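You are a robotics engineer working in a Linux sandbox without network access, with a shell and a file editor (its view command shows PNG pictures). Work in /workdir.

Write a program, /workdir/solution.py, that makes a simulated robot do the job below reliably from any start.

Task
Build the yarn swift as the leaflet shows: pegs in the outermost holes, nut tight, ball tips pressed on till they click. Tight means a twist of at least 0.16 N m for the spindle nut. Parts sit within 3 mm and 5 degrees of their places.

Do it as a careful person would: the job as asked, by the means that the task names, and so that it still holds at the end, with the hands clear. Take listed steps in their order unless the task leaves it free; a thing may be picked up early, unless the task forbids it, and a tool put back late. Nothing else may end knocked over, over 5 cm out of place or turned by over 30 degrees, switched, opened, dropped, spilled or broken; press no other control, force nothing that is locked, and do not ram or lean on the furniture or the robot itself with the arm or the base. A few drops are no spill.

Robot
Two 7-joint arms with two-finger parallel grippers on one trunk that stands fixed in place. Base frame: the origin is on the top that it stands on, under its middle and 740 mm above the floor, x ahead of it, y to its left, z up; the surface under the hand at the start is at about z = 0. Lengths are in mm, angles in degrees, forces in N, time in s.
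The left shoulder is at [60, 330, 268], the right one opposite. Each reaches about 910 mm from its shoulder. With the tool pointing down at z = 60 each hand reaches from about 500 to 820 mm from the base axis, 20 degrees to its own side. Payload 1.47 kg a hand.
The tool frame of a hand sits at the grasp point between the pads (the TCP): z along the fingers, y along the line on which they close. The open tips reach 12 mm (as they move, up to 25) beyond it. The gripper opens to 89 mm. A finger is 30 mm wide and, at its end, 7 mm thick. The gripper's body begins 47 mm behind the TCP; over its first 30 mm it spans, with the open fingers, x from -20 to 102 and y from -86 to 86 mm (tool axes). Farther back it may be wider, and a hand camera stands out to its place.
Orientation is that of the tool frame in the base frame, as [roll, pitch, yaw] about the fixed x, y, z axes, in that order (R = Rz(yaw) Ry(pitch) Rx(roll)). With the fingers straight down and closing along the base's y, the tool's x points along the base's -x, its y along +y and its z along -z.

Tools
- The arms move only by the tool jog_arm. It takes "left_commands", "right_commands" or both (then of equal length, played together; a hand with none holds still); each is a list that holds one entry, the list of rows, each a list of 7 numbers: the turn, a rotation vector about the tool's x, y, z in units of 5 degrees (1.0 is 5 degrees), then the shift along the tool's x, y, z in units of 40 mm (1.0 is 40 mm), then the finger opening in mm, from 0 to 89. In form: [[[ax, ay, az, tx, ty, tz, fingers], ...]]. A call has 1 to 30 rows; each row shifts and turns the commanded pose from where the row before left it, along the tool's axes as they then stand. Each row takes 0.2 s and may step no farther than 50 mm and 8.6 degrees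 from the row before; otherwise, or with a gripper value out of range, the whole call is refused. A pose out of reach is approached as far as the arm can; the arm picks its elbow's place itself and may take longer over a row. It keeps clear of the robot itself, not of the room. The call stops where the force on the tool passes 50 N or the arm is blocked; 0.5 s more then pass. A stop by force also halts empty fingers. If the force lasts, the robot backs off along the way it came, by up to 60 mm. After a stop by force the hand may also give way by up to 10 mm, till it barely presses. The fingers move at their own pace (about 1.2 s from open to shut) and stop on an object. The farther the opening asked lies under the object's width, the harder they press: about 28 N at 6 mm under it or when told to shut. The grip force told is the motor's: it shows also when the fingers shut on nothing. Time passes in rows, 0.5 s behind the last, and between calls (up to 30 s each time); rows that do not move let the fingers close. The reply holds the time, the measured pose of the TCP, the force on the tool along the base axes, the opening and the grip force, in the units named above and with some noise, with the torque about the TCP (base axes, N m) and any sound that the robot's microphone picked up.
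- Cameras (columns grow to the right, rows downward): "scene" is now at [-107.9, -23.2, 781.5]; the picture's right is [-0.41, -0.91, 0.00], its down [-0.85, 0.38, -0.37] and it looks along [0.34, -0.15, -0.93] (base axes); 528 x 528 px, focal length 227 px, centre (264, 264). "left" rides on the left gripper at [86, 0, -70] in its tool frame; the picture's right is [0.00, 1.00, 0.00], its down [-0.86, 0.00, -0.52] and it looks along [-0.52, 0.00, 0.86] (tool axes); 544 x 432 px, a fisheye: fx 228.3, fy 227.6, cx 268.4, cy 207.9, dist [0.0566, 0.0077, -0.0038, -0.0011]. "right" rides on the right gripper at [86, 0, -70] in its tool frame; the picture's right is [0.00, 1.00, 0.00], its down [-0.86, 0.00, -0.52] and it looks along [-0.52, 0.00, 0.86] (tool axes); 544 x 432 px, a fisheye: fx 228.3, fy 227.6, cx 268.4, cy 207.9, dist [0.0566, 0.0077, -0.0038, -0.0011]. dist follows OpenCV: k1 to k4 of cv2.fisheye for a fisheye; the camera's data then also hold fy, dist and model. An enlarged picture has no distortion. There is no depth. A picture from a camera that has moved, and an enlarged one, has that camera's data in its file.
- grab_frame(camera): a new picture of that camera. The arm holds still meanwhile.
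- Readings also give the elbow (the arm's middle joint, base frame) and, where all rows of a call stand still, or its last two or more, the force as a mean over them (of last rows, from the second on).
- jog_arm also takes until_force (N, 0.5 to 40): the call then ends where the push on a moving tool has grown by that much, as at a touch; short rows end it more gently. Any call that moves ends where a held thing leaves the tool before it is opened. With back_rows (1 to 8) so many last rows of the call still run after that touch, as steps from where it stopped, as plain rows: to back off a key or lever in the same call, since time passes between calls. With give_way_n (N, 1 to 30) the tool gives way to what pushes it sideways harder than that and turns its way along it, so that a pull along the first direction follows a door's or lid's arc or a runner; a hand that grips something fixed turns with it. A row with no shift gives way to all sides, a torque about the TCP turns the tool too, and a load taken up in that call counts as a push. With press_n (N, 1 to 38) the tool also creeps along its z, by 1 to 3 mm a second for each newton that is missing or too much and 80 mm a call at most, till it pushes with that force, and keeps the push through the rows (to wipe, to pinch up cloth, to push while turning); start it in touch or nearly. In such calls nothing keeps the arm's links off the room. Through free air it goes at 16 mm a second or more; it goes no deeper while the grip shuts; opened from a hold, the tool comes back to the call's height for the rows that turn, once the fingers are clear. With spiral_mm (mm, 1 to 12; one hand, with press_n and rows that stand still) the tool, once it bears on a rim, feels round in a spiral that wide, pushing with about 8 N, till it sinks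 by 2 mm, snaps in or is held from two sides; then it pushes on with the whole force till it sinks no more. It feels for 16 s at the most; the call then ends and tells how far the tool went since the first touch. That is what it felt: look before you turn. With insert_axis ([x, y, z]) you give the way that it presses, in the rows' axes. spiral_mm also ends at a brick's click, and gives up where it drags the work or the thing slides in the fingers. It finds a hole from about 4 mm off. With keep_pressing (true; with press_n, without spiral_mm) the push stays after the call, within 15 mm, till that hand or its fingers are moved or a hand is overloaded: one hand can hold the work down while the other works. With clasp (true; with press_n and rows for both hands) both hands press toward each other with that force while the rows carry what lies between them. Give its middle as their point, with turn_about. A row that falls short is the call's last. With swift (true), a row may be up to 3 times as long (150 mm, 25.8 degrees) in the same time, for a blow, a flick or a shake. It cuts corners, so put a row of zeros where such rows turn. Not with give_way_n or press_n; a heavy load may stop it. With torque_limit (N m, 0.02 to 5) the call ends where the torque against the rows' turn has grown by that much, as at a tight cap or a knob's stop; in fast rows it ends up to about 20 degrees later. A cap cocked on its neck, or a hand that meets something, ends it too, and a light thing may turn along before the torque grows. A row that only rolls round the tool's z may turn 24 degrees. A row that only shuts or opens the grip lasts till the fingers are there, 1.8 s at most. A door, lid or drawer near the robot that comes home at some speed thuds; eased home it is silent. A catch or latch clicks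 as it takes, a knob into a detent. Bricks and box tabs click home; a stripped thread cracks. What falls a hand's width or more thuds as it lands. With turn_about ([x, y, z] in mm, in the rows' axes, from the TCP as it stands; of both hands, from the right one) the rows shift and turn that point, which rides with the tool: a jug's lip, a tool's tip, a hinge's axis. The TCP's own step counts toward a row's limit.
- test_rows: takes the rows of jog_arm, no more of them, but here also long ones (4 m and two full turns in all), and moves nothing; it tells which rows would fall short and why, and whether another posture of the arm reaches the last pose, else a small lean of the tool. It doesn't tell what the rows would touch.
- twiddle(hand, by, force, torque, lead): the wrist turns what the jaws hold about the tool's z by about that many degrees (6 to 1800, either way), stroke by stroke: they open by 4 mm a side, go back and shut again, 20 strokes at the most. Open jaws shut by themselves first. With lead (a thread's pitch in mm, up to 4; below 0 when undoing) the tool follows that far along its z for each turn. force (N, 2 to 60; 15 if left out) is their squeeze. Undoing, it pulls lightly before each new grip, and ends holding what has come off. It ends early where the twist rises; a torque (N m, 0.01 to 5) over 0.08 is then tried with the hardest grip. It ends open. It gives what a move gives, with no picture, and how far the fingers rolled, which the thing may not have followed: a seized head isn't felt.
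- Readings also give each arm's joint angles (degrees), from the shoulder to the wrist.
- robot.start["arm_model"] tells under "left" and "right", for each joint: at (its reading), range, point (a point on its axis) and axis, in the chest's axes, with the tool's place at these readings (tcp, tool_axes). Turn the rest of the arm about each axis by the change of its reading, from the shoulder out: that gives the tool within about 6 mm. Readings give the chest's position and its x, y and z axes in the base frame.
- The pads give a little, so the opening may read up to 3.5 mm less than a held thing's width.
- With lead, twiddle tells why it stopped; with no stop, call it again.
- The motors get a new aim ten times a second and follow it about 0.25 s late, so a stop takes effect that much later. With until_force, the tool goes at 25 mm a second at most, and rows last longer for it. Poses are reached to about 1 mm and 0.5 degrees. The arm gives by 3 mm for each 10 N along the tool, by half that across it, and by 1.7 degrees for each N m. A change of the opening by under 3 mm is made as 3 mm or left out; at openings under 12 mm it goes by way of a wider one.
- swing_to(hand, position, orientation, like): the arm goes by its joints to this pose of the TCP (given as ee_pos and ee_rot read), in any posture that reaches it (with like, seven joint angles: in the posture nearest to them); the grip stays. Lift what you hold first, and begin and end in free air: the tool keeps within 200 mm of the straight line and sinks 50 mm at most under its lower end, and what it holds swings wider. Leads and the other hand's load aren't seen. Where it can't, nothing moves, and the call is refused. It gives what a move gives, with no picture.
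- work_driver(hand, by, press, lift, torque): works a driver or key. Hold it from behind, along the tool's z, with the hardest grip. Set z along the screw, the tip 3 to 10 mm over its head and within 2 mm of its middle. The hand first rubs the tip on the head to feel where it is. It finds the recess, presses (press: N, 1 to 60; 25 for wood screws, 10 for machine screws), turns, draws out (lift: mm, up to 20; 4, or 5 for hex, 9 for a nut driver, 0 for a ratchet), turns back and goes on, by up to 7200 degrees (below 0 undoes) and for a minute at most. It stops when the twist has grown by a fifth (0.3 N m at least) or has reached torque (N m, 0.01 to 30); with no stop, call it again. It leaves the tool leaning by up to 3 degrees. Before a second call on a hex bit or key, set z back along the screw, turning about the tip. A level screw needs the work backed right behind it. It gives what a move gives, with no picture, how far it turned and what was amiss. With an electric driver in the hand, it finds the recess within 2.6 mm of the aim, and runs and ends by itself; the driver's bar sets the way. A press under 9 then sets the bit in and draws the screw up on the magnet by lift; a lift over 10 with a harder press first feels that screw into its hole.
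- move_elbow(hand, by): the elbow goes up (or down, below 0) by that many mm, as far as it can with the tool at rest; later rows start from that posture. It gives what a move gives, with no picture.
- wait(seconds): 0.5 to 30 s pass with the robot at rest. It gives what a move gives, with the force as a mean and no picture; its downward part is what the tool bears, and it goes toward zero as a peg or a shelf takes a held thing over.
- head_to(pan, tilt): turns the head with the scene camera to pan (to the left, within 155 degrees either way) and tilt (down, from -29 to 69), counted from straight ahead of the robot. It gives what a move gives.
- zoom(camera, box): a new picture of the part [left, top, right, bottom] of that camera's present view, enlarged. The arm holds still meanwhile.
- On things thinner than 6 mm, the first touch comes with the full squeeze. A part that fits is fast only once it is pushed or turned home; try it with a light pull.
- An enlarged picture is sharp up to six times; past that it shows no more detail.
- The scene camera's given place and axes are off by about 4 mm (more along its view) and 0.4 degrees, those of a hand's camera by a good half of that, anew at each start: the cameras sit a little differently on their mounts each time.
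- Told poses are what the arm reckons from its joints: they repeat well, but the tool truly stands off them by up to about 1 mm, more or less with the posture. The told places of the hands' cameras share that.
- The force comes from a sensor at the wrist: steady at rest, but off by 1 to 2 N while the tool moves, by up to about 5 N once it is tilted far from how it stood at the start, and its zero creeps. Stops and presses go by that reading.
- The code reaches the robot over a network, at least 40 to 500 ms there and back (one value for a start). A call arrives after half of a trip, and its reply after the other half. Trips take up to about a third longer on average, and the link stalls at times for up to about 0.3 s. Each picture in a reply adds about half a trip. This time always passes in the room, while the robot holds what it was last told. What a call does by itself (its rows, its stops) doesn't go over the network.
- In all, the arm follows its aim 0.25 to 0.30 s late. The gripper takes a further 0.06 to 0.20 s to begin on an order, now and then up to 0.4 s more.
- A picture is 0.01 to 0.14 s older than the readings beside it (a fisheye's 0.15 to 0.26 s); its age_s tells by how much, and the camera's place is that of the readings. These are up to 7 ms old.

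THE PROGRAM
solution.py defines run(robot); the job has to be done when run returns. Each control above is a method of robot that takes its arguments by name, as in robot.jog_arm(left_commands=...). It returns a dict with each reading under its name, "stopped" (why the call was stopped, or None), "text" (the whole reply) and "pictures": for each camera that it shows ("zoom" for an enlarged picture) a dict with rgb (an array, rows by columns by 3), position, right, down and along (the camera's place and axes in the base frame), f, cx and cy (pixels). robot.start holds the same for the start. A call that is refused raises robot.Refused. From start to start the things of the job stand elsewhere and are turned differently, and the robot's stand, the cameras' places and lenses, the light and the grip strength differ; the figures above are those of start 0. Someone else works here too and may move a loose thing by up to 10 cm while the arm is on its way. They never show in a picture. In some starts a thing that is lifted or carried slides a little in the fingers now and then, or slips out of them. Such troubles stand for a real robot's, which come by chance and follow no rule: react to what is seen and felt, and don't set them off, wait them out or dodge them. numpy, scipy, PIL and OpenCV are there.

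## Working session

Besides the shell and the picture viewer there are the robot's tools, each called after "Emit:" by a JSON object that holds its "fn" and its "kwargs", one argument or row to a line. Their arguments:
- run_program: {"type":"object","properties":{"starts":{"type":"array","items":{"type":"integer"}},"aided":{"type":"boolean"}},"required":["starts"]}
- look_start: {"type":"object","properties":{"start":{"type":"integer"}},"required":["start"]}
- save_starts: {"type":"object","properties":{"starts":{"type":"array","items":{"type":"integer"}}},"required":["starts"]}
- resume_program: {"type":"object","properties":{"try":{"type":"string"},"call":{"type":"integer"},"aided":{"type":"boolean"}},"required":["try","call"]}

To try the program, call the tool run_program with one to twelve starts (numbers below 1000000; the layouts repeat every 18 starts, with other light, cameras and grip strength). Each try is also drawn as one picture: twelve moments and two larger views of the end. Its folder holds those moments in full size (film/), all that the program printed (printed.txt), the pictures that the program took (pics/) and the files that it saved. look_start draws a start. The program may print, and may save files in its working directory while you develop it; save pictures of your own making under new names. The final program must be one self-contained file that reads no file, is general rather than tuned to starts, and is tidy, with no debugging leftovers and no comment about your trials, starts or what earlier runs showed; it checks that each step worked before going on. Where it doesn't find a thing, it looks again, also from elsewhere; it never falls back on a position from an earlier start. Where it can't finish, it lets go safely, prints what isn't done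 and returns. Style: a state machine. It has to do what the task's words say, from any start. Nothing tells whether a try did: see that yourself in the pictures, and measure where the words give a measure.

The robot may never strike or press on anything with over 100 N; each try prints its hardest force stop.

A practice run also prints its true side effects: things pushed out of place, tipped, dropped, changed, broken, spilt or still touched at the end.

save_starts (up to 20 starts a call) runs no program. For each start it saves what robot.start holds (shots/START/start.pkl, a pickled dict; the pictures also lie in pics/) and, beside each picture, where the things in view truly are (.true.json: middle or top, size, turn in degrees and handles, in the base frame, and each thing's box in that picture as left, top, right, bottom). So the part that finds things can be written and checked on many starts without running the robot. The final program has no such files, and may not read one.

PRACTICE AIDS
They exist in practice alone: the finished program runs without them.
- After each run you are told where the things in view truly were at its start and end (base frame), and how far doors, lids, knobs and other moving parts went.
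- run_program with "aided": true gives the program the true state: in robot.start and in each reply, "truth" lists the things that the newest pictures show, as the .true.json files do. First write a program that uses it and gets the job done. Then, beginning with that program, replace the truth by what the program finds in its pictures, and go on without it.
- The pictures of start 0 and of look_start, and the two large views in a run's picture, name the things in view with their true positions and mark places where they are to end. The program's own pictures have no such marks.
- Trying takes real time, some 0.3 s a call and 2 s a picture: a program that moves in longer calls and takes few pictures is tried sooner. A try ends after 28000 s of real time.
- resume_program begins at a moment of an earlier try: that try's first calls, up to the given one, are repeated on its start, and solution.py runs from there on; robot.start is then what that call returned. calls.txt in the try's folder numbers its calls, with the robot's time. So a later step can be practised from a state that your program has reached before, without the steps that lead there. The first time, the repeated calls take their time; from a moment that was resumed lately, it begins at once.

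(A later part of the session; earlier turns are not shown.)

```bash
cd /workdir && wc -l src/* && cat src/00_head.py src/10_parts.py src/20_vision.py
```

```text
  116 src/00_head.py
  180 src/10_parts.py
  317 src/20_vision.py
  248 src/30_arms.py
  221 src/40_room.py
  243 src/50_plan.py
  577 src/60_job.py
 1902 total
"""Builds the yarn swift as its leaflet shows.

Lengths are in mm, angles in degrees, forces in N. A pose is a 4 x 4 matrix. A part's own frame
lies in the middle of its underside (a peg's under its collar), z up and x along a bar.
"""
import math
from collections import namedtuple
from contextlib import suppress
from copy import copy
from itertools import islice, product

import cv2
import numpy as np
from scipy.optimize import least_squares
from scipy.sparse.csgraph import dijkstra
from scipy.spatial.transform import Rotation as Rot


class Trouble(Exception):
    """A step did not go as it should."""


# ---------------------------------------------------------------- geometry

UP = np.array([0., 0., 1.])


def norm(v):
    return np.linalg.norm(v, axis=-1)


def dot(a, b):
    return np.sum(a * b, -1)


def unit(v):
    return v / np.maximum(norm(v), 1e-9)[..., None]


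def wrap(deg, period=360.):
    return (deg + period / 2) % period - period / 2


def lattice(*ranges):
    """A row for each combination of the values."""
    return np.stack(np.meshgrid(*ranges), -1).reshape(-1, len(ranges))


def flat(deg):
    """Level unit vector(s) at a heading."""
    a = np.radians(deg)
    return np.stack([np.cos(a), np.sin(a), np.zeros_like(a)], -1)


def heading_of(v):
    return np.degrees(np.arctan2(v[..., 1], v[..., 0]))


def frame(place=(0, 0, 0), axes=np.eye(3)):
    place, axes = np.asarray(place, float), np.asarray(axes, float)
    pose = np.zeros(np.broadcast_shapes(place.shape[:-1], axes.shape[:-2]) + (4, 4))
    pose[..., :3, :3], pose[..., :3, 3], pose[..., 3, 3] = axes, place, 1
    return pose


def upright(place, yaw=0.):
    ahead = flat(np.asarray(yaw, float))
    return frame(place, np.stack([ahead, np.cross(UP, ahead), UP + 0 * ahead], -1))


def downward(place, heading, lean=0.):
    """Tool pose: fingers down, the camera toward heading, the wrist leaning that way by lean."""
    heading, lean = np.broadcast_arrays(np.asarray(heading, float), np.radians(lean))
    ahead, c, s = flat(heading), np.cos(lean)[..., None], np.sin(lean)[..., None]
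    return frame(place, np.stack([ahead * c - UP * s, flat(heading - 90), -UP * c - ahead * s], -1))


def nudge(six):
    """Pose from a shift and a rotation vector."""
    return frame(six[:3], Rot.from_rotvec(six[3:], degrees=True).as_matrix())


def shifted(pose, by):
    return frame(pose[..., :3, 3] + by, pose[..., :3, :3])


def raised(pose, by):
    return shifted(pose, UP * by)


def carry(pose, points):
    return np.asarray(points, float) @ pose[:3, :3].T + pose[:3, 3]


def place_of(pose):
    return pose[..., :3, 3]


def yaw_of(pose):
    return heading_of(pose[..., :3, 0])


def tilt_of(pose):
    return math.degrees(math.acos(np.clip(pose[2, 2], -1, 1)))


def turn_between(a, b):
    return Rot.from_matrix(a[:3, :3].T @ b[:3, :3]).as_rotvec(degrees=True)


def between(a, b, share):
    turn = Rot.from_rotvec(turn_between(a, b) * share, degrees=True).as_matrix()
    return frame(place_of(a) + (place_of(b) - place_of(a)) * share, a[:3, :3] @ turn)


inv = np.linalg.inv


# ---------------------------------------------------------------- shapes of the parts

def ring(centre, radius):
    rim = flat(np.linspace(0, 360, int(np.clip(5 * radius, 24, 64)), endpoint=False))
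    return np.asarray(centre, float) + radius * rim, np.cross(UP, rim)


def stretch(a, b, spacing=3.):
    a, b = np.asarray(a, float), np.asarray(b, float)
    count = max(2, int(norm(b - a) / spacing))
    shares = (np.arange(count)[:, None] + .5) / count
    return a + shares * (b - a), np.tile(unit(b - a), (count, 1))


class Drum(namedtuple('Drum', 'z0 r0 z1 r1 rims', defaults=('both',))):
    """A round solid about z; rims names the ends that show as edges."""

    def edges(self, eye):
        found = [ring((0, 0, z), r) for z, r, end in ((self.z0, self.r0, 'bottom'), (self.z1, self.r1, 'top'))
                 if self.rims in ('both', end)]
        grazing = (self.r0 + (self.r1 - self.r0) * (eye[2] - self.z0) / (self.z1 - self.z0)) / max(norm(eye[:2]), 1e-6)
        if abs(grazing) < .9 and self.z1 - self.z0 > 4:
            for side in flat(heading_of(eye) + np.array([1, -1]) * math.degrees(math.acos(grazing))):
                found.append(stretch(side * self.r0 + UP * self.z0, side * self.r1 + UP * self.z1, 2.))
        return found

    def holds(self, p):
        radius = np.interp(p[..., 2], (self.z0, self.z1), (self.r0, self.r1))
        return (p[..., 2] > self.z0) & (p[..., 2] < self.z1) & (norm(p[..., :2]) < radius - .05)


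class Globe(namedtuple('Globe', 'z radius')):
    """A ball, cut off at z = 0."""

    def edges(self, eye):
        view = eye - UP * self.z
        near = self.radius / norm(view)
        across = unit(np.cross(view, [.01, 1, 0]))
        axes = np.stack([across, np.cross(unit(view), across), unit(view)])
        points, tangents = ring((0, 0, self.radius * near), self.radius * math.sqrt(1 - near ** 2))
        points = points @ axes + UP * self.z
        return [(points[points[:, 2] > 0], (tangents @ axes)[points[:, 2] > 0])]

    def holds(self, p):
        return (p[..., 2] > 0) & (norm(p - UP * self.z) < self.radius - .3)


class Block(namedtuple('Block', 'x0 x1 width z0 z1')):
    """A stretch of a bar."""

    def edges(self, eye):
        half = self.width / 2
        found = [stretch((self.x0, y, z), (self.x1, y, z)) for y in (-half, half) for z in (self.z0, self.z1)]
        return found + [stretch((x, -half, self.z1), (x, half, self.z1), 1.5) for x in (self.x0, self.x1)]

    def holds(self, p):
        return ((p[..., 0] > self.x0) & (p[..., 0] < self.x1) & (abs(p[..., 1]) < self.width / 2)
                & (p[..., 2] > self.z0) & (p[..., 2] < self.z1))


class Bore(namedtuple('Bore', 'x z radius')):
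    """The mouth of a hole."""

    def edges(self, eye):
        return [ring((self.x, 0, self.z), self.radius)]

    def holds(self, p):
        return np.zeros(p.shape[:-1], bool)


class Notch(namedtuple('Notch', 'x width z')):
    """Two edges across a bar, x from its middle."""

    def edges(self, eye):
        half = self.width / 2 - 3
        return [stretch((x, -half, self.z), (x, half, self.z), 1.5) for x in (-self.x, self.x)]

    def holds(self, p):
        return np.zeros(p.shape[:-1], bool)


def bar(length, width, height, notch_up, holes=()):
    """A bar with chamfered edges; its middle hole comes last."""
    end, face, notch, mouth = length / 2, width - .4, width / 2 + .3, width / 2 + 1.8
    holes = [Bore(side * x, height, 5.15) for x in holes for side in (-1, 1)]
    if not notch_up:
        return [Block(-end, end, face, 0, height), *holes, Bore(0, height, 5.15)]
    return [Block(-end, -mouth, face, 0, height), Block(mouth, end, face, 0, height), Notch(notch, width, height - 1.5),
            Block(-notch, notch, face, 0, height / 2), *holes, Bore(0, height / 2, 5.15)]


def bored(height, side, face, hole):
    """The top of a turned part: its chamfer and its countersunk hole."""
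    return [Drum(height - 1, side, height, face, 'top'), Bore(0, height, hole + 1), Bore(0, height - 1, hole)]


SPINDLE_TOP = 115.
SPINDLE = [Drum(95, 4.09, SPINDLE_TOP - 1.5, 4.09, 'none'), Drum(SPINDLE_TOP - 1.5, 4.09, SPINDLE_TOP, 3.05, 'top')]
PEG_TOP, PEG_SHOULDER, PEG_STEM = 99.5, 89.5, 16.
STUD = [Drum(PEG_SHOULDER, 3.85, PEG_TOP - 1.6, 3.85, 'none'), Drum(PEG_TOP - 1.6, 3.85, PEG_TOP, 2.85, 'top')]
PEG_HOLES = (120., 160., 200.)
PEG_RADIUS = PEG_HOLES[-1]
RACK_PLACES = (-84., -28., 28., 84.)

# The room that a thing takes: length, width, lowest and highest z. A round thing has no length.
Kind = namedtuple('Kind', 'patch length width bottom top solids')
KINDS = {
    'base': Kind('foot', 300, 40, 0, 22, [*bar(300, 40, 22, True)[:-1], Drum(22, 4.09, 95, 4.09, 'none'), *SPINDLE]),
    'foot': Kind('foot', 300, 40, 0, 22, bar(300, 40, 22, False)),
    'lower arm': Kind('arm', 440, 34, 0, 18, bar(440, 34, 18, True, PEG_HOLES)),
    'upper arm': Kind('arm', 440, 34, 0, 18, bar(440, 34, 18, False, PEG_HOLES)),
    'spacer': Kind('spacer', 0, 45, 0, 40, [Drum(0, 22, 12, 22, 'bottom'), Drum(12, 22, 39, 17.1, 'none'),
                                            Bore(0, 0, 5.5), *bored(39.6, 17.1, 16.2, 4.5)]),
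    'washer': Kind('washer', 0, 32, 0, 8, [Drum(0, 16, 6.6, 16, 'bottom'), *bored(7.6, 16, 15.55, 4.45)]),
    'nut': Kind('nut', 0, 29, 0, 14, [Drum(0, 9, 4, 9), Drum(4, 14.7, 13, 14.7, 'bottom'),
                                      Bore(0, 0, 5.3), *bored(14, 14.7, 14.2, 4.3)]),
    'ball': Kind('ball', 0, 28, 0, 24, [Globe(10, 13.6), Drum(0, 9.8, 4, 12.2, 'bottom'),
                                        Bore(0, 0, 5.2), Bore(0, 1, 4.1)]),
    'peg': Kind('peg', 0, 14, -PEG_STEM, PEG_TOP, [Drum(-PEG_STEM, 4.8, 0, 4.8, 'none'), Drum(0, 14, 3.5, 14),
                                                   Drum(6, 6.85, PEG_SHOULDER, 6.85, 'top'), *STUD]),
    'rack': Kind('rack', 232, 50, 0, 22, None),
    'leaflet': Kind('leaflet', 430, 10, 0, 263, None),
}
KIT = ('lower arm', 'upper arm', 'base', 'foot', 'leaflet', 'rack', 'spacer', 'nut',
       *['washer'] * 2, *['ball'] * 4, *['peg'] * 4)
# Bars that look alike from afar; the first has its notch up.
TWINS = {'arm': ('lower arm', 'upper arm'), 'foot': ('base', 'foot')}
# The tilts at which a part can come to rest on the table.
RESTS = {'base': (0, 90), 'spacer': (0, 100, 180), 'nut': (0, 90, 180), 'ball': (0, 112, 145, 180), 'peg': (94.5,)}


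def resting(name, tilt):
    """The pose of a part that rests on the table with its middle over the origin and its top tilted toward x."""
    kind = KINDS[name]
    if not tilt:
        return np.eye(4)
    pose = nudge([0, 0, 0, 0, tilt, 0]) @ upright(-UP * (kind.bottom + kind.top) / 2, 90 * bool(kind.length))
    eye = carry(inv(pose), (0, 999, 0))
    points = np.vstack([edge for solid in kind.solids for edge, _ in solid.edges(eye)])
    return raised(pose, -carry(pose, points)[:, 2].min())


class Part:
    """A thing of the kit. pose is None while it is missing; misses are the places where it was sought in vain."""

    def __init__(self, name, pose=None):
        self.name, self.pose, self.fitted, self.misses = name, pose, False, []

    @property
    def kind(self):
        return KINDS[self.name]

    @property
    def fallen(self):
        return self.pose is not None and tilt_of(self.pose) > 45

    @property
    def rest(self):
        """The part's pose in a level frame under its middle."""
        return resting(self.name, tilt_of(self.pose) * self.fallen)

    @property
    def ground(self):
        """That level frame, on the table."""
        level = self.pose @ inv(self.rest)
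        return upright(place_of(level) * [1, 1, 0], yaw_of(level))

    def lose(self):
        if self.pose is not None:
            self.misses.append(self.pose)
        self.pose, self.fitted = None, False

    def find(self, ground):
        """Notes where the part was sighted. The rack's ends look alike, so it has turned as little as it can."""
        if self.name == 'rack' and self.misses:
            before = yaw_of(self.misses[-1])
            ground = upright(place_of(ground), before + wrap(yaw_of(ground) - before, 180))
        self.pose = ground @ resting(self.name, RESTS.get(self.name, (0,))[0])


# ---------------------------------------------------------------- pictures

# Colours as log(R/G), log(G/B) and log(G) against the table's: (middle, spread).
COLOURS = {
    'table': ((0, 0, -.1), (.09, .09, .7)),
    'white': ((.17, .2, .7), (.08, .09, .3)),
    'paper': ((.2, .27, .45), (.08, .1, .35)),
    'pine': ((.32, .48, .5), (.09, .14, .3)),
    'walnut': ((.42, .32, -.3), (.12, .11, .45)),
    'oak': ((.4, .52, -.15), (.1, .13, .4)),
    'cherry': ((.68, .52, -.4), (.13, .18, .5)),
    'red': ((1.08, .24, -.7), (.22, .14, .6)),
    'brass': ((.45, 1.15, -.1), (.17, .35, .6)),
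}
TO_TONES = np.array([[1, 0, 0], [-1, 1, 1], [0, -1, 0]], np.float32)


def sample(image, pixels):
    """The image at pixel places of any shape; NaN outside of it."""
    spots = pixels.reshape(-1, pixels.shape[-2], 2).astype(np.float32)
    found = cv2.remap(image, spots, None, cv2.INTER_LINEAR, borderValue=(np.nan,) * 4)
    return found.reshape(pixels.shape[:-1] + image.shape[2:])


class Picture:
    """A pinhole picture, its camera's told pose and the correction of that pose."""

    def __init__(self, data, mount=np.eye(4), gripper=None):
        self.gripper = gripper
        axes = np.stack([data['right'], data['down'], data['along']], 1)
        self.told = frame(data['position'], Rot.from_matrix(axes).as_matrix())
        self.pose = self.told @ mount
        self.focal, self.centre = data['f'], np.array([data['cx'], data['cy']]) - .5
        self.rgb = np.asarray(data['rgb'], np.float32)

    def project(self, points):
        local = (points - place_of(self.pose)) @ self.pose[:3, :3]
        return self.focal * local[..., :2] / np.maximum(local[..., 2:], 1e-3) + self.centre

    def scale(self, point):
        """Pixels per mm at a point."""
        return self.focal / ((point - place_of(self.pose)) @ self.pose[:3, 2])

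    def hides(self, points):
        """Which points lie behind the fingers or the body of the camera's own gripper."""
        if self.gripper is None:
            return np.zeros(len(points), bool)
        tool, opening, reach = self.gripper
        points, eye = carry(inv(tool), points), carry(inv(tool), place_of(self.pose))
        x, y, z = np.moveaxis(eye + (points - eye)[:, None] * np.linspace(.3, 1, 60)[:, None], -1, 0)
        out = abs(y) - opening / 2
        finger = (abs(x) < 16) & (z < reach + 1) & (out > -.5) & (out < np.interp(z, (-30, -5, reach), (45, 14, 9)))
        return np.any(finger | (x < 21) & (z < -45), 1)

    def tones(self, blur):
        return np.log(cv2.GaussianBlur(self.rgb, (0, 0), blur) + 6) @ TO_TONES

    def table_tone(self):
        """The tone of the blue table top, which serves as the white balance."""
        tones = self.tones(2)[::4, ::4].reshape(-1, 3)
        warmth = tones[:, 0] + tones[:, 1]
        return np.median(tones[warmth < np.percentile(warmth, 8) + .13], 0)

    def slopes(self, blur):
        """Structure tensor (xx, xy, yy) of the colour, with light and shade counting less."""
        image = np.log(cv2.GaussianBlur(self.rgb, (0, 0), blur) + 20) @ TO_TONES
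        image *= np.float32([1, 1, .4]) * blur
        dy, dx = np.gradient(image, axis=(0, 1))
        return np.stack([(dx * dx).sum(2), (dx * dy).sum(2), (dy * dy).sum(2)], 2)


def likeness(tones, *colours):
    """How much each tone looks like one of the colours, from 0 to 1."""
    miss = np.min([np.sum(((tones - COLOURS[c][0]) / COLOURS[c][1]) ** 2, -1) for c in colours], 0)
    return np.nan_to_num(1 / (1 + (miss / 5) ** 3)).astype(np.float32)


# ---------------------------------------------------------------- finding things from afar

# Seen from above at a height: a rectangle, or a disc (no width), of some colours on the table.
# A sighting counts from the least score on.
Patch = namedtuple('Patch', 'colours height length width least')
PATCHES = {
    'foot': Patch(('walnut',), 18, 300, 40, .66),
    'arm': Patch(('pine',), 15, 440, 34, .6),
    'rack': Patch(('oak', 'cherry'), 20, 232, 50, .5),
    'leaflet': Patch(('paper',), 0, 420, 10, .6),
    'spacer': Patch(('cherry',), 20, 40, 0, .6),
    'washer': Patch(('white',), 6, 32, 0, .75),
    'nut': Patch(('brass',), 8, 26, 0, .55),
    'ball': Patch(('red',), 12, 26, 0, .4),
    'peg': Patch(('cherry',), 9, 108, 14, .6),
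    'tipped base': Patch(('walnut',), 30, 300, 24, .66),
}
CELL = 2.5
Sighting = namedtuple('Sighting', 'score pose')


def patch_points(kind):
    """Sample points inside a thing's patch and around it."""
    length, width = PATCHES[kind].length, PATCHES[kind].width
    if not width:
        rim = flat(np.arange(0, 360, 22.5))[:, :2]
        return (np.vstack([rim * length * .27, rim * length * .38]),
                np.vstack([rim * (length * .62 + 4), rim * (length * .62 + 8)]))
    along = np.linspace(4 - length / 2, length / 2 - 4, 16)
    ends = [(s * (length / 2 + gap), 0) for s in (1, -1) for gap in (6, 9, 12, 16)]
    if kind == 'leaflet':
        return np.array([(x, 5) for x in along]), np.array([(x, -9) for x in along] + ends)
    inside = [(x, s * (width / 2 - 5)) for x in along for s in (1, -1)]
    return np.array(inside), np.array([(x, s * (width / 2 + 9)) for x in along for s in (1, -1)] + ends)


def sight(picture, kind, count, strictness):
    """The best places of a kind of thing in a picture from high up."""
    colours, height, length, width, least = PATCHES[kind]
    eye = place_of(picture.pose)
    corner = np.array([-300., eye[1] - 700])
    cells = np.stack(np.meshgrid(np.arange(450), np.arange(560), indexing='ij'), -1)
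    ground = np.dstack([corner + CELL * cells, np.full(cells.shape[:2], height)])
    tones = sample(picture.tones(.8), picture.project(ground)) - picture.table_tone()
    own = likeness(tones, *colours)
    around = likeness(tones, 'table', *(('cherry',) if kind == 'rack' else ()))
    inside, outside = patch_points(kind)

    def rate(spots, yaws):
        turns = upright((0, 0, 0), yaws)[:, :2, :2] / CELL
        means = [np.nan_to_num(sample(image, (spots[:, None] + points @ turns.transpose(0, 2, 1))[..., ::-1])).mean(1)
                 for image, points in ((own, inside), (around, outside))]
        return means[0] * means[1]

    step = 2 if width else 1
    seeds = np.argwhere(cv2.blur(own, (5, 5))[::step, ::step] > .25)[:30000] * step
    if not len(seeds):
        return []
    yaws = [0] if not width else np.arange(-140, -39, 3) if kind == 'leaflet' else np.arange(0, 180, 3)
    scores = np.array([rate(seeds, np.full(len(seeds), yaw)) for yaw in yaws])
    best, found = scores.max(0), []
    fine = lattice(*[np.linspace(-3, 3, 13)] * 2, np.linspace(-3, 3, 13) if width else [0])
    while len(found) < count and best.max() > .15:
        i = best.argmax()
        trials = fine + [*seeds[i], yaws[scores[:, i].argmax()]]
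        rates = rate(trials[:, :2], trials[:, 2])
        x, y, yaw = trials[rates >= rates.max() * .97].mean(0)
        pose = upright([*(corner + CELL * np.array([x, y])), 0], yaw)
        found.append(Sighting(float(rates.max()), pose))
        local = abs((seeds - [x, y]) * CELL @ pose[:2, :2])
        best[(local[:, 0] < length * .7) & (local[:, 1] < (width or length) * .7)] = 0
    return [s for s in found if s.score > least * strictness]


def table_sides(pictures):
    """The y of the table's right and left edge, as far as the pictures show it."""
    ys = np.arange(-1300., 1300, 10)
    ground = np.stack(np.meshgrid(np.arange(0., 700, 10), ys, [0.]), -1)[:, :, 0]
    blue = np.max([likeness(sample(p.tones(.8), p.project(ground)) - p.table_tone(), 'table') for p in pictures], 0)
    rows = ys[np.sum(blue > .6, 1) >= 8]
    if not len(rows):
        raise Trouble('the table is not in view')
    return rows.min(), rows.max()


# ---------------------------------------------------------------- measuring from near by

def outline(solids, pose, eye):
    """Points on the edges that an eye sees of a body, and their directions, in its own frame."""
    eye = carry(inv(pose), eye)
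    points, tangents = (np.vstack(v) for v in zip(*(e for s in solids for e in s.edges(eye))))
    rays = points[:, None] + unit(eye - points)[:, None] * np.geomspace(1.2, 110, 22)[:, None]
    seen = ~np.any([s.holds(rays).any(1) for s in solids], 0)
    return points[seen], tangents[seen]


def edge_strength(slopes, pixels, normals):
    xx, xy, yy = np.moveaxis(sample(slopes, pixels), -1, 0)
    u, v = normals[..., 0], normals[..., 1]
    across = np.maximum(xx * u * u + 2 * xy * u * v + yy * v * v, 0)
    return np.sqrt(across) - np.sqrt(np.maximum(xx + yy - across, 0))


class Trace:
    """A body's outline in one picture, and the picture's edges next to it."""
    MARGIN = 6

    def __init__(self, picture, solids, pose):
        self.picture = picture
        points, tangents = outline(solids, pose, place_of(picture.pose))
        pixels = picture.project(carry(pose, points))
        inside = np.all((pixels > self.MARGIN) & (pixels < len(picture.rgb) - self.MARGIN), 1)
        inside &= ~picture.hides(carry(pose, points))
        self.points, self.pixels = points[inside], pixels[inside]
        ahead = picture.project(carry(pose, self.points + .1 * tangents[inside])) - self.pixels
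        self.normals = unit(ahead[:, ::-1] * [1, -1])
        self.scale = picture.scale(carry(pose, self.points))

    def snap(self, slopes, span):
        """Takes for each point the strongest edge within span mm across the outline."""
        offsets = np.linspace(-span, span, 33)
        steps = self.normals[:, None] * (self.scale[:, None] * offsets)[..., None]
        strength = np.nan_to_num(edge_strength(slopes, self.pixels[:, None] + steps, self.normals[:, None]))
        peaks = np.zeros_like(strength)
        middle = strength[:, 1:-1]
        peaks[:, 1:-1] = middle * ((middle >= strength[:, 2:]) & (middle >= strength[:, :-2]))
        rows, best = np.arange(len(peaks)), (peaks * (1 - .6 * (offsets / span) ** 2)).argmax(1)
        self.edges = self.pixels + steps[rows, best]
        self.weights = np.clip(peaks[rows, best] / .02 - .2, 0, 1)

    def misses(self, pose):
        pixels = self.picture.project(carry(pose, self.points))
        return np.sum((pixels - self.edges) * self.normals, 1) / self.scale


Fit = namedtuple('Fit', 'pose support traces')


def fit(pictures, solids, guess, spread, search, about=np.eye(4)):
    """Lays a body's outline on the edges in the pictures.

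    spread tells how far the pose may be off, as shift and turn of a frame about that rides on the body.
    The shifts up to search (by axis) are tried out first. support is the share of the outline found.
    """
    spread, six = np.array(spread, float), np.zeros(6)
    free = spread > 0
    traces = [Trace(p, solids, guess) for p in pictures]
    if min(len(t.points) for t in traces) < 12:
        return Fit(guess, 0., traces)
    step = max(.5, max(search) / 20)
    grid = lattice(*[np.arange(-(s // step), s // step + 1) * step for s in search])
    score = 0
    for t in traces:
        few = slice(None, None, 1 + len(t.points) // 250)
        pixels = t.picture.project(carry(guess, t.points[few] + grid[:, None] @ about[:3, :3].T))
        blur = max(1.2, .8 * step * np.median(t.scale))
        strength = np.nan_to_num(edge_strength(t.picture.slopes(blur), pixels, t.normals[few]))
        score = score + (strength / (abs(strength) + .04)).mean(1)
    six[:3] = grid[np.argmax(score)]
    slopes = [p.slopes(1.5) for p in pictures]

    def pose_at(values):
        six[free] = values
        return guess @ about @ nudge(six) @ inv(about)

    def residuals(values):
        pose = pose_at(values)
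        return np.concatenate([t.weights * t.misses(pose) for t in traces] + [.25 * values / spread[free]])

    pose = guess @ about @ nudge(six) @ inv(about)
    for span in (2.5, 1.6, 1., .7):
        traces = [Trace(p, solids, pose) for p in pictures]
        if min(len(t.points) for t in traces) < 12:
            return Fit(guess, 0., traces)
        for t, s in zip(traces, slopes):
            t.snap(s, span)
        pose = pose_at(least_squares(residuals, six[free], loss='cauchy', f_scale=span / 4, max_nfev=12).x)
    support = min(np.mean(t.weights * (abs(t.misses(pose)) < .5)) for t in traces)
    return Fit(pose, float(support), traces)


def shows(picture, solids, pose):
    """The share of a body's outline that the picture shows at a pose."""
    trace = Trace(picture, solids, pose)
    if len(trace.points) < 12:
        return 0.
    trace.snap(picture.slopes(1.5), 1.5)
    return float(np.mean(trace.weights * (abs(trace.misses(pose)) < 1.2)))


def best_turn(picture, solids, pose, span):
    """The pose, turned about its z by up to span, at which a body's outline lies best on the picture's edges."""
    slopes, poses = picture.slopes(3), pose @ upright((0, 0, 0), np.arange(-span, span + .1, .75))

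    def score(trial):
        trace = Trace(picture, solids, trial)
        if len(trace.points) < 12:
            return -1
        strength = np.nan_to_num(edge_strength(slopes, trace.pixels[None], trace.normals))
        return np.mean(strength / (abs(strength) + .04))

    return max(poses, key=score)


def fit_rest(picture, part):
    """The fit of that way to rest on the table which explains most of a part's edges."""
    ground, fits = part.ground, []
    for tilt in RESTS[part.name]:
        rest, turned = resting(part.name, tilt), bool(tilt % 180)
        spread = (8, 8, 0, 0, 0, 8 * bool(turned or part.kind.length))
        for yaw in range(0, 360, 360 if not turned else 90 if part.name in ('base', 'peg') else 15):
            guess = ground @ upright((0, 0, 0), yaw) @ rest
            fits.append(fit([picture], part.kind.solids, guess, spread, (15, 15, 0), inv(rest)))
    return max(fits, key=lambda f: len(f.traces[0].points) * (f.support - .5) + 4 * f.pose[2, 2] - 99 * (not f.support))


def fit_mount(pictures, solids, guess):
    """Corrects a camera's place on its hand from pictures of one body: the correction and the body's pose."""
    spread = np.array([2.5] * 3 + [.25] * 3 + [30, 30, .3, 5])
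    values = np.zeros(10)

    def pose_at(v):
        for picture in pictures:
            picture.pose = picture.told @ nudge(v[:6])
        return guess @ upright(v[6:9], v[9])

    def residuals(v):
        pose = pose_at(v)
        return np.concatenate([t.weights * t.misses(pose) for t in traces] + [.5 * v / spread])

    for search in (10, 2):
        pose = pose_at(values)
        fits = [fit([p], solids, pose, (5, 5, 1.5, 0, 0, 2), (search, search, 0)) for p in pictures]
        traces = [f.traces[0] for f in fits if f.support > .35]
        if len(traces) < 3:
            raise Trouble('the spindle is not seen well enough to check the camera')
        values = least_squares(residuals, values, loss='soft_l1', f_scale=.25, max_nfev=30).x
    return nudge(values[:6]), pose_at(values)
```

```bash
cd /workdir && sed -n 1,420p src/60_job.py
```

```text
# ---------------------------------------------------------------- the job

TABLE_LENGTH = 1400.
SURVEY_BOX, SURVEY_LEVEL = [130, 0, 410, 245], 430.
# Sets of places to look down from: x, and the distances from the table's right edge.
VIEWS = ((310, (260, 710, 1160)), (250, (170, 520, 870, 1220)), (380, (330, 620, 910, 1200)))
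ARM_END = [Block(-60, 20, 33.6, -18, 0), Bore(0, 0, 5.05)]
PEG_END = [Drum(80, 7, PEG_SHOULDER, 7, 'top'), *STUD]
SEEN, FAINT = .45, .3
NUT_PITCH, NUT_TWIST = 1.25, .23
# Where to try a part that catches on an edge: along the fingers and across them.
SIDESTEPS = ((0, 0), (1.3, 0), (-1.3, 0), (0, 1.3), (0, -1.3), (2.4, 0), (-2.4, 0))
# For each step: how many troubles, and how many choices of a move, are borne.
TROUBLES, CHOICES = 10, 16


class Job:
    """The state machine. Each state is a method that returns the next one."""

    def __init__(self, robot):
        readings = {key: value for key, value in robot.start.items() if key != 'pictures'}
        self.hands = [Hand(robot, name, readings) for name in ('left', 'right')]
        self.room = Room(self.hands, table_sides([Picture(robot.start['pictures']['scene'])]))
        self.built, self.parked = [], set()
        self.worker = self.site = self.part = self.move = self.target = None
        self.hand, self.free_level = self.hands[0], 0.
        self.aside = self.offered = self.home = False
        self.surveys = self.troubles = self.choices = self.catches = 0

    @property
    def step(self):
        return STEPS[len(self.built)]

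    @property
    def next_plan(self):
        """The state that plans anew; the base's site is open till the base stands on it."""
        return self.choose if self.built else self.plan_site

    # -- moving

    def park(self, hand):
        if hand.name in self.parked:
            return
        foot = hand.chain.shoulder * [1, 1, 0]
        for azimuth in np.sign(foot[1]) * np.array([60, 30, 0]):
            pose = downward(foot + flat(azimuth) * 250 + UP * 560, azimuth)
            if self.room.clearance(hand, hand.chain.inverse(pose)[0], self.room.walls(), gripper_balls(89))[0] > 25:
                break
        self.room.travel(hand, pose)
        self.parked.add(hand.name)

    def park_others(self, hand):
        for other in self.hands:
            if other is not hand:
                self.park(other)

    def send(self, hand, pose):
        """Brings a hand to a pose in free air, with the other one out of the way."""
        self.park_others(hand)
        self.parked.discard(hand.name)
        self.hand, self.free_level = hand, 0.
        self.room.travel(hand, pose)
        self.free_level = pose[2, 3]

    def aim_at(self, target):
        self.move = self.move._replace(put=target @ inv(self.target) @ self.move.put)
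        self.target = target

    def seat_pose(self):
        """The tool's pose with the held part in its place."""
        return self.move.put @ inv(self.move.hold) @ inv(self.hand.load_pose)

    def close_on_part(self):
        self.hand.set_fingers(0)
        if abs(self.hand.width + 1.5 - self.move.width) > 3.5:
            raise Trouble(f'the fingers did not close on the {self.part.name}')

    def let_go(self):
        """Opens the fingers and rises to where the camera sees the part."""
        hand, part = self.hand, self.part
        if hand.load:
            level = upright(place_of(self.target), yaw_of(hand.pose @ hand.load_pose))
            part.pose = self.target if tilt_of(self.target) > 45 else level
        hand.set_fingers(self.move.width + 12)
        hand.load = None
        level = self.free_level if self.aside else max(self.target[2, 3] + part.kind.top, SPINDLE_TOP) + 50
        hand.move(raised(hand.aim, level - hand.pose[2, 3]), 15)

    def rise(self):
        """Takes the hand back up to the free air from which it came down."""
        self.hand.glide(raised(self.hand.aim, max(self.free_level - self.hand.pose[2, 3], 0)), 6)

    def touch_down(self, goal, step=1., force=3.):
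        """Lowers the hand till it touches. Tells how far over the goal that was, or None."""
        hand = self.hand
        stopped = hand.glide(raised(hand.aim, goal[2, 3] - 4 - hand.pose[2, 3]), step, until_force=force)
        return hand.pose[2, 3] - goal[2, 3] if stopped else None

    def enter(self, rim, depth):
        """Leads the held part in by depth from the tool pose at which it meets the spindle."""
        hand, self.offered = self.hand, True
        hand.home_in(raised(rim, 4))
        if self.touch_down(raised(rim, 4 - depth), 1., 8) is not None:
            hand.jog([hand.aim] * 2, press_n=8, spiral_mm=5, insert_axis=(-UP @ hand.aim[:3, :3]).tolist())
        if hand.pose[2, 3] > rim[2, 3] - depth + 2 or not hand.holding:
            raise Trouble(f'the {self.part.name} did not go over the spindle')

    def start_push(self, seat, rim, free):
        """Leads the hand from over the rim to the height at which the fit gets tight, and takes up the cross's play."""
        self.hand.home_in(raised(seat, rim + 3))
        self.hand.move(raised(self.hand.aim, free - rim - 3), 1)
        return Push(self.hand, place_of(self.built[LOWER_ARM].pose), seat, free)

    # -- measuring

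    def measure(self, part):
        """Measures a part that lies under the hand. One that went missing may have fallen over."""
        kind, strayed = part.kind, bool(part.misses) and part.name in RESTS
        middle = carry(part.pose, UP * (50 if part.name == 'base' else kind.top / 2))
        radius = 70 if kind.length else max(kind.width, kind.top * .8) / 2 + 20
        picture = self.hand.look(middle, radius * (1.4 if strayed else 1))
        if strayed:
            found = fit_rest(picture, part)
            if found.support > SEEN:
                part.pose = found.pose
            elif part.fallen:
                raise Trouble(f'the {part.name} is not where it was seen')
        if not part.fallen:
            self.measure_upright(part, picture)

    def measure_upright(self, part, picture):
        """Measures a part that rests as it should. A bar may turn out to be its twin."""
        kind, name = part.kind, part.name

        def fitted(as_name):
            return fit([picture], KINDS[as_name].solids, part.pose,
                       (8, 8, 3, 0, 0, 3) if kind.length else (8, 8, 0, 0, 0, 0), (15, 15, 0))

        if kind.length:
            notched, plain = TWINS[kind.patch]
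            mouth = [Notch(kind.width / 2 + 1.8, kind.width, kind.top)]
            name = notched if shows(picture, mouth, fitted(notched).pose) > .5 else plain
        found = fitted(name)
        centre = SPINDLE if name == 'base' else KINDS[name].solids[-1:]
        if found.support < SEEN or kind.length and shows(picture, centre, found.pose) < SEEN:
            raise Trouble(f'the {part.name} is not where it was seen')
        if name != part.name:
            twin, = self.room.named(name)
            if twin.fitted:
                raise Trouble(f'the {part.name} is not recognised')
            twin.name, part.name = part.name, name
        shift = place_of(found.pose - part.pose) * [1, 1, 0]
        if name == 'peg':
            rack, = self.room.named('rack')
            rack.pose = shifted(rack.pose, shift)
            self.room.fill_rack()
        else:
            part.pose = frame(place_of(part.pose) + shift, found.pose[:3, :3])

    def measure_load(self, carried):
        """Measures where the fingers have taken their part or, once it was carried, how far it has slid in them."""
        hand = self.hand
        part, pose = hand.load, hand.pose @ hand.load_pose
        kind, long = part.kind, part.kind.length > 0 or part.name == 'peg'
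        reach = 45 if kind.length else max(kind.width, kind.top * .7) / 2 + 22
        pictures = [hand.look(carry(pose, UP * kind.top * .6), reach)]
        if kind.length:
            pictures.append(hand.look(carry(pose, (kind.length / 4 + 40, 0, kind.top)), 60))
        if carried:
            pads = frame(carry(inv(hand.load_pose), UP * 15))
            found = fit(pictures, kind.solids, pose, (0, .4, 3, 0, 2 * long, 0), (0, 0, 9), pads)
        else:
            found = fit(pictures, kind.solids, pose, (3, .4, 0, 0, 0, 0), (5, 0, 0))
        if kind.length:
            found = fit(pictures[:1], kind.solids[-1:], found.pose, (2, 1, 0, 0, 0, 0), (2, 0, 0))
        if found.support < SEEN:
            raise Trouble(f'the {part.name} is not in the fingers as it was taken')
        hand.load_pose = inv(hand.pose) @ found.pose

    def measure_seat(self):
        """Measures the spindle, hole or stud that the present part goes onto."""
        step, carrier = self.step, self.built[self.step.on]
        if step.name == 'peg':
            pose, solids, height = carrier.pose @ step.place, ARM_END, 0
        elif step.name == 'ball':
            pose, solids, height = carrier.pose, PEG_END, PEG_TOP - 5
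        else:
            pose, solids, height = self.built[0].pose, SPINDLE, SPINDLE_TOP - 4
        pictures = [self.hand.look(place_of(pose) + UP * height, 26)]
        found = fit(pictures, solids, pose, (5, 5, 0, 0, 0, 2 * (step.name == 'peg')), (11, 11, 0))
        if step.name == 'peg' and found.support > SEEN:
            found = fit(pictures, solids[1:], found.pose, (5, 5, 0, 0, 0, 0), (3, 3, 0))
        if found.support < SEEN:
            raise Trouble(f'the place for the {step.name} is not where it was')
        shift = place_of(found.pose - pose)
        target = shifted(carrier.pose @ step.place, shift)
        if step.name in PUSH_FITS:
            hub = place_of(self.built[LOWER_ARM].pose)
            self.turn_cross(wrap(heading_of(place_of(found.pose) - hub) - heading_of(place_of(pose) - hub)))
        else:
            self.shift_swift(shift)
        self.aim_at(target)

    def shift_swift(self, by):
        for part in self.built:
            part.pose = shifted(part.pose, by)

    def turn_cross(self, by):
        hub = place_of(self.built[LOWER_ARM].pose)
        for part in self.built[LOWER_ARM:]:
            part.pose = upright(hub, by) @ frame(-hub) @ part.pose

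    # -- states

    def survey(self):
        """Looks down on the whole table."""
        right, pictures = self.room.table_sides[0], []
        x, ys = VIEWS[self.surveys % len(VIEWS)]
        self.surveys += 1
        for y in right + np.array(ys):
            self.send(min(self.hands, key=lambda h: abs(h.chain.shoulder[1] - y)), downward((x, y, SURVEY_LEVEL), 0))
            pictures.append(self.hand.zoom(SURVEY_BOX))
        right = min(right, table_sides(pictures)[0])
        self.room.table_sides = right, right + TABLE_LENGTH
        self.room.take_stock(pictures)
        for peg in self.room.named('peg'):
            if peg.pose is None:
                peg.misses.clear()
        self.room.fill_rack()
        if self.room.missing():
            raise Trouble(f'the {self.room.missing()[0].name} was not found')
        if self.worker is None:
            leaflet, = self.room.named('leaflet')
            near, far = sorted(self.room.named('base', 'foot'), key=lambda p: norm(place_of(p.pose - leaflet.pose)))
            near.name, far.name = 'base', 'foot'
        return self.next_plan

    def search(self):
        """Looks down on the place where a part went missing."""
        last = self.room.missing()[0].misses
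        if last:
            right, left = self.room.table_sides
            y = np.clip(last[-1][1, 3], right + 200, left - 200)
            self.send(min(self.hands, key=lambda h: abs(h.chain.shoulder[1] - y)), downward((310, y, SURVEY_LEVEL), 0))
            self.room.take_stock([self.hand.zoom(SURVEY_BOX)])
        return self.survey if self.room.missing() else self.next_plan

    def plan_site(self):
        """Picks the hand that builds, and a place for the base that leaves room for every step."""
        base, = self.room.named('base')
        first = [*base.misses, base.pose][0]
        self.worker = min(self.hands, key=lambda h: norm(h.chain.shoulder - place_of(first)))
        self.park_others(self.worker)
        most = 0
        for site in islice(rank_sites(self.room, self.worker, first), 8):
            steps = rehearse(self.room, self.worker, site)
            if steps > most:
                self.site, most = site, steps
            if most == len(STEPS):
                break
        if not most:
            raise Trouble('there is no room to build the swift')
        return self.choose

    def choose(self):
        """Picks a part for the next step and the way to take it. If need be it is first righted or set down nearer."""
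        if len(self.built) == len(STEPS):
            return self.finish
        self.choices += 1
        if self.choices > CHOICES:
            return self.give_up
        room, step, self.part = self.room, self.step, None
        self.offered = self.home = False
        target = self.site if step.on is None else self.built[step.on].pose @ step.place
        spare = [part for part in room.named(step.name) if not part.fitted]
        spare = [part for part in spare if not part.fallen] or spare
        self.park_others(self.worker)
        for room.leeway in (0., 12.):
            move = best_of(room, moves_toward(room, self.worker, spare, target))
            self.aside = not move or needs_righting(move.part)
            if not move:
                self.park(self.worker)
                move = best_relay(room, self.worker, spare, target)
            if move:
                self.part, self.move, self.target = move.part, move, move.put @ inv(move.hold) if self.aside else target
                return self.approach
        raise Trouble(f'the {step.name} cannot be brought to its place')

    def approach(self):
        """Measures the part from above. If it is another or lies otherwise than thought, the plan is made anew."""
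        hand, part = self.move.hand, self.part
        self.send(hand, raised(self.move.pick, HOVER))
        hand.set_fingers(self.move.width + FINGER_PLAY)
        name, before = part.name, part.pose
        self.measure(part)
        turned = abs(tilt_of(part.pose) - tilt_of(before)) > 1 or norm(turn_between(before, part.pose)) > 8
        if turned or part.name != name:
            return self.next_plan
        self.move = self.move._replace(pick=part.pose @ inv(before) @ self.move.pick)
        return self.pick

    def pick(self):
        hand, part, pick = self.hand, self.part, self.move.pick
        hand.move(raised(pick, 45))
        hand.move(raised(pick, 10), 6, until_force=8)
        hand.home_in(raised(pick, 4), .6)
        hand.move(raised(hand.aim, pick[2, 3] - hand.pose[2, 3]), 2)
        self.close_on_part()
        miss = place_of(inv(hand.pose) @ pick) * [1, 0, 1]
        hand.load, hand.load_pose = part, frame(miss) @ inv(self.move.hold)
        if not (self.aside or part.fallen or part.name == 'base'):
            self.measure_load(carried=False)
        hand.move(raised(hand.aim, 24), 4)
        hand.move(raised(hand.aim, HOVER - 24), 12)
        return self.bring

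    def bring(self):
        part = self.part
        if not self.aside and self.built:
            self.aim_at(self.built[self.step.on].pose @ self.step.place)
        self.send(self.hand, raised(self.move.put, rise_over(part.name, self.target)))
        if not self.hand.holding:
            raise Trouble(f'the {part.name} has left the fingers')
        if self.aside or part.name == 'base':
            return self.set_down
        self.measure_load(carried=True)
        if not part.kind.length:
            self.measure_seat()
        return self.push_in if part.name in PUSH_FITS else self.start_nut if part.name == 'nut' else self.thread_on

    def set_down(self):
        seat = self.seat_pose()
        self.hand.move(raised(seat, 24))
        self.touch_down(raised(seat, 10), 4, 5)
        self.touch_down(seat)
        self.let_go()
        return self.next_plan if self.aside else self.calibrate

    def thread_on(self):
        """Slides a part down the spindle."""
        hand, seat = self.hand, self.seat_pose()
        rim = raised(seat, SPINDLE_TOP - self.target[2, 3])
        if self.part.name in ('foot', 'upper arm'):
            rim = raised(rim, -self.part.kind.top / 2)
        self.enter(rim, 6)
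        for _ in range(4):
            if hand.pose[2, 3] > seat[2, 3] + 8:
                self.touch_down(raised(seat, 9), 2.5, 6)
            over = self.touch_down(seat, 1.2, 4)
            if over is None or over < 2.5:
                return self.check
        raise Trouble(f'the {self.part.name} did not go down to its place')

    def start_nut(self):
        self.enter(raised(self.seat_pose(), SPINDLE_TOP - self.target[2, 3]), 6)
        self.touch_down(raised(self.hand.aim, -6), .6, 3)
        self.hand.load, self.part.pose = None, self.target
        return self.screw_down

    def screw_down(self):
        hand = self.hand
        for _ in range(6):
            stopped = hand.call('twiddle', hand=hand.name, by=1800, force=15, torque=.07, lead=NUT_PITCH)['stopped']
            hand.aim, hand.opening = hand.pose, hand.width
            if stopped and hand.pose[2, 3] < self.move.put[2, 3] + 3:
                return self.tighten
        raise Trouble('the nut does not run down')

    def tighten(self):
        """Turns the nut by small steps till the wrist feels the twist. Bearing down keeps the base from turning."""
        hand = self.hand
        hand.move(downward(place_of(self.move.put), yaw_of(hand.pose)), 2)
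        self.close_on_part()
        hand.move(raised(hand.aim, -2.7), 1)
        rest = hand.reading('ft_torque')[2]
        for _ in range(20):
            hand.jog([hand.aim @ upright((0, 0, 0), turn) for turn in (1.5, 3)])
            if hand.reading('ft_torque')[2] - rest > NUT_TWIST:
                hand.move(raised(hand.aim, 2.7), 1.5)
                self.home = True
                return self.check
        raise Trouble('the nut does not get tight')

    def push_in(self):
        """Pushes a peg into its hole or a ball onto its stud, till it stays there without the fingers."""
        hand, seat = self.hand, self.seat_pose()
        meets, tight, stays, enough, forces = PUSH_FITS[self.part.name]
        along, across = SIDESTEPS[self.catches % len(SIDESTEPS)]
        self.offered, hand.clicked = True, False
        push = self.start_push(shifted(seat, along * np.cross(UP, seat[:3, 1]) + across * seat[:3, 1]), meets, tight)
        for force in forces:
            push.press(force, enough)
            if push.height > stays:
                push.rock(1.2)
        push.press(forces[-1], enough)
        push.ease_off()
        self.home = hand.clicked
        if self.home:
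            return self.check
        with suppress(Trouble):
            self.measure_load(carried=True)
        if hand.pose[2, 3] - self.seat_pose()[2, 3] > stays:
            self.catches += 1
            raise Trouble(f'the {self.part.name} has caught on an edge')
        return self.press_home

    def press_home(self):
        """Presses a peg or a ball the rest of its way with the shut fingertips."""
        hand, part = self.hand, self.part
        self.let_go()
        hand.set_fingers(0)
        turns, leans = lattice((0, 30, -30), (6, 0, -6)).T
        tips = downward(place_of(part.pose) + UP * part.kind.top, yaw_of(hand.pose) + turns, leans)
        seats = tips @ frame(-UP * SHUT_TIP)
        stops = stops_for(self.room, part.name, seats, part.pose)
        scores = ease(self.room, hand, stops, self.room.obstacles(hand, without=self.built + [part]), 0)[0]
        push = self.start_push(seats[np.argmax(scores - abs(turns) / 9 - abs(leans))], 10, 6)
        for force in (18, 26, 34):
```

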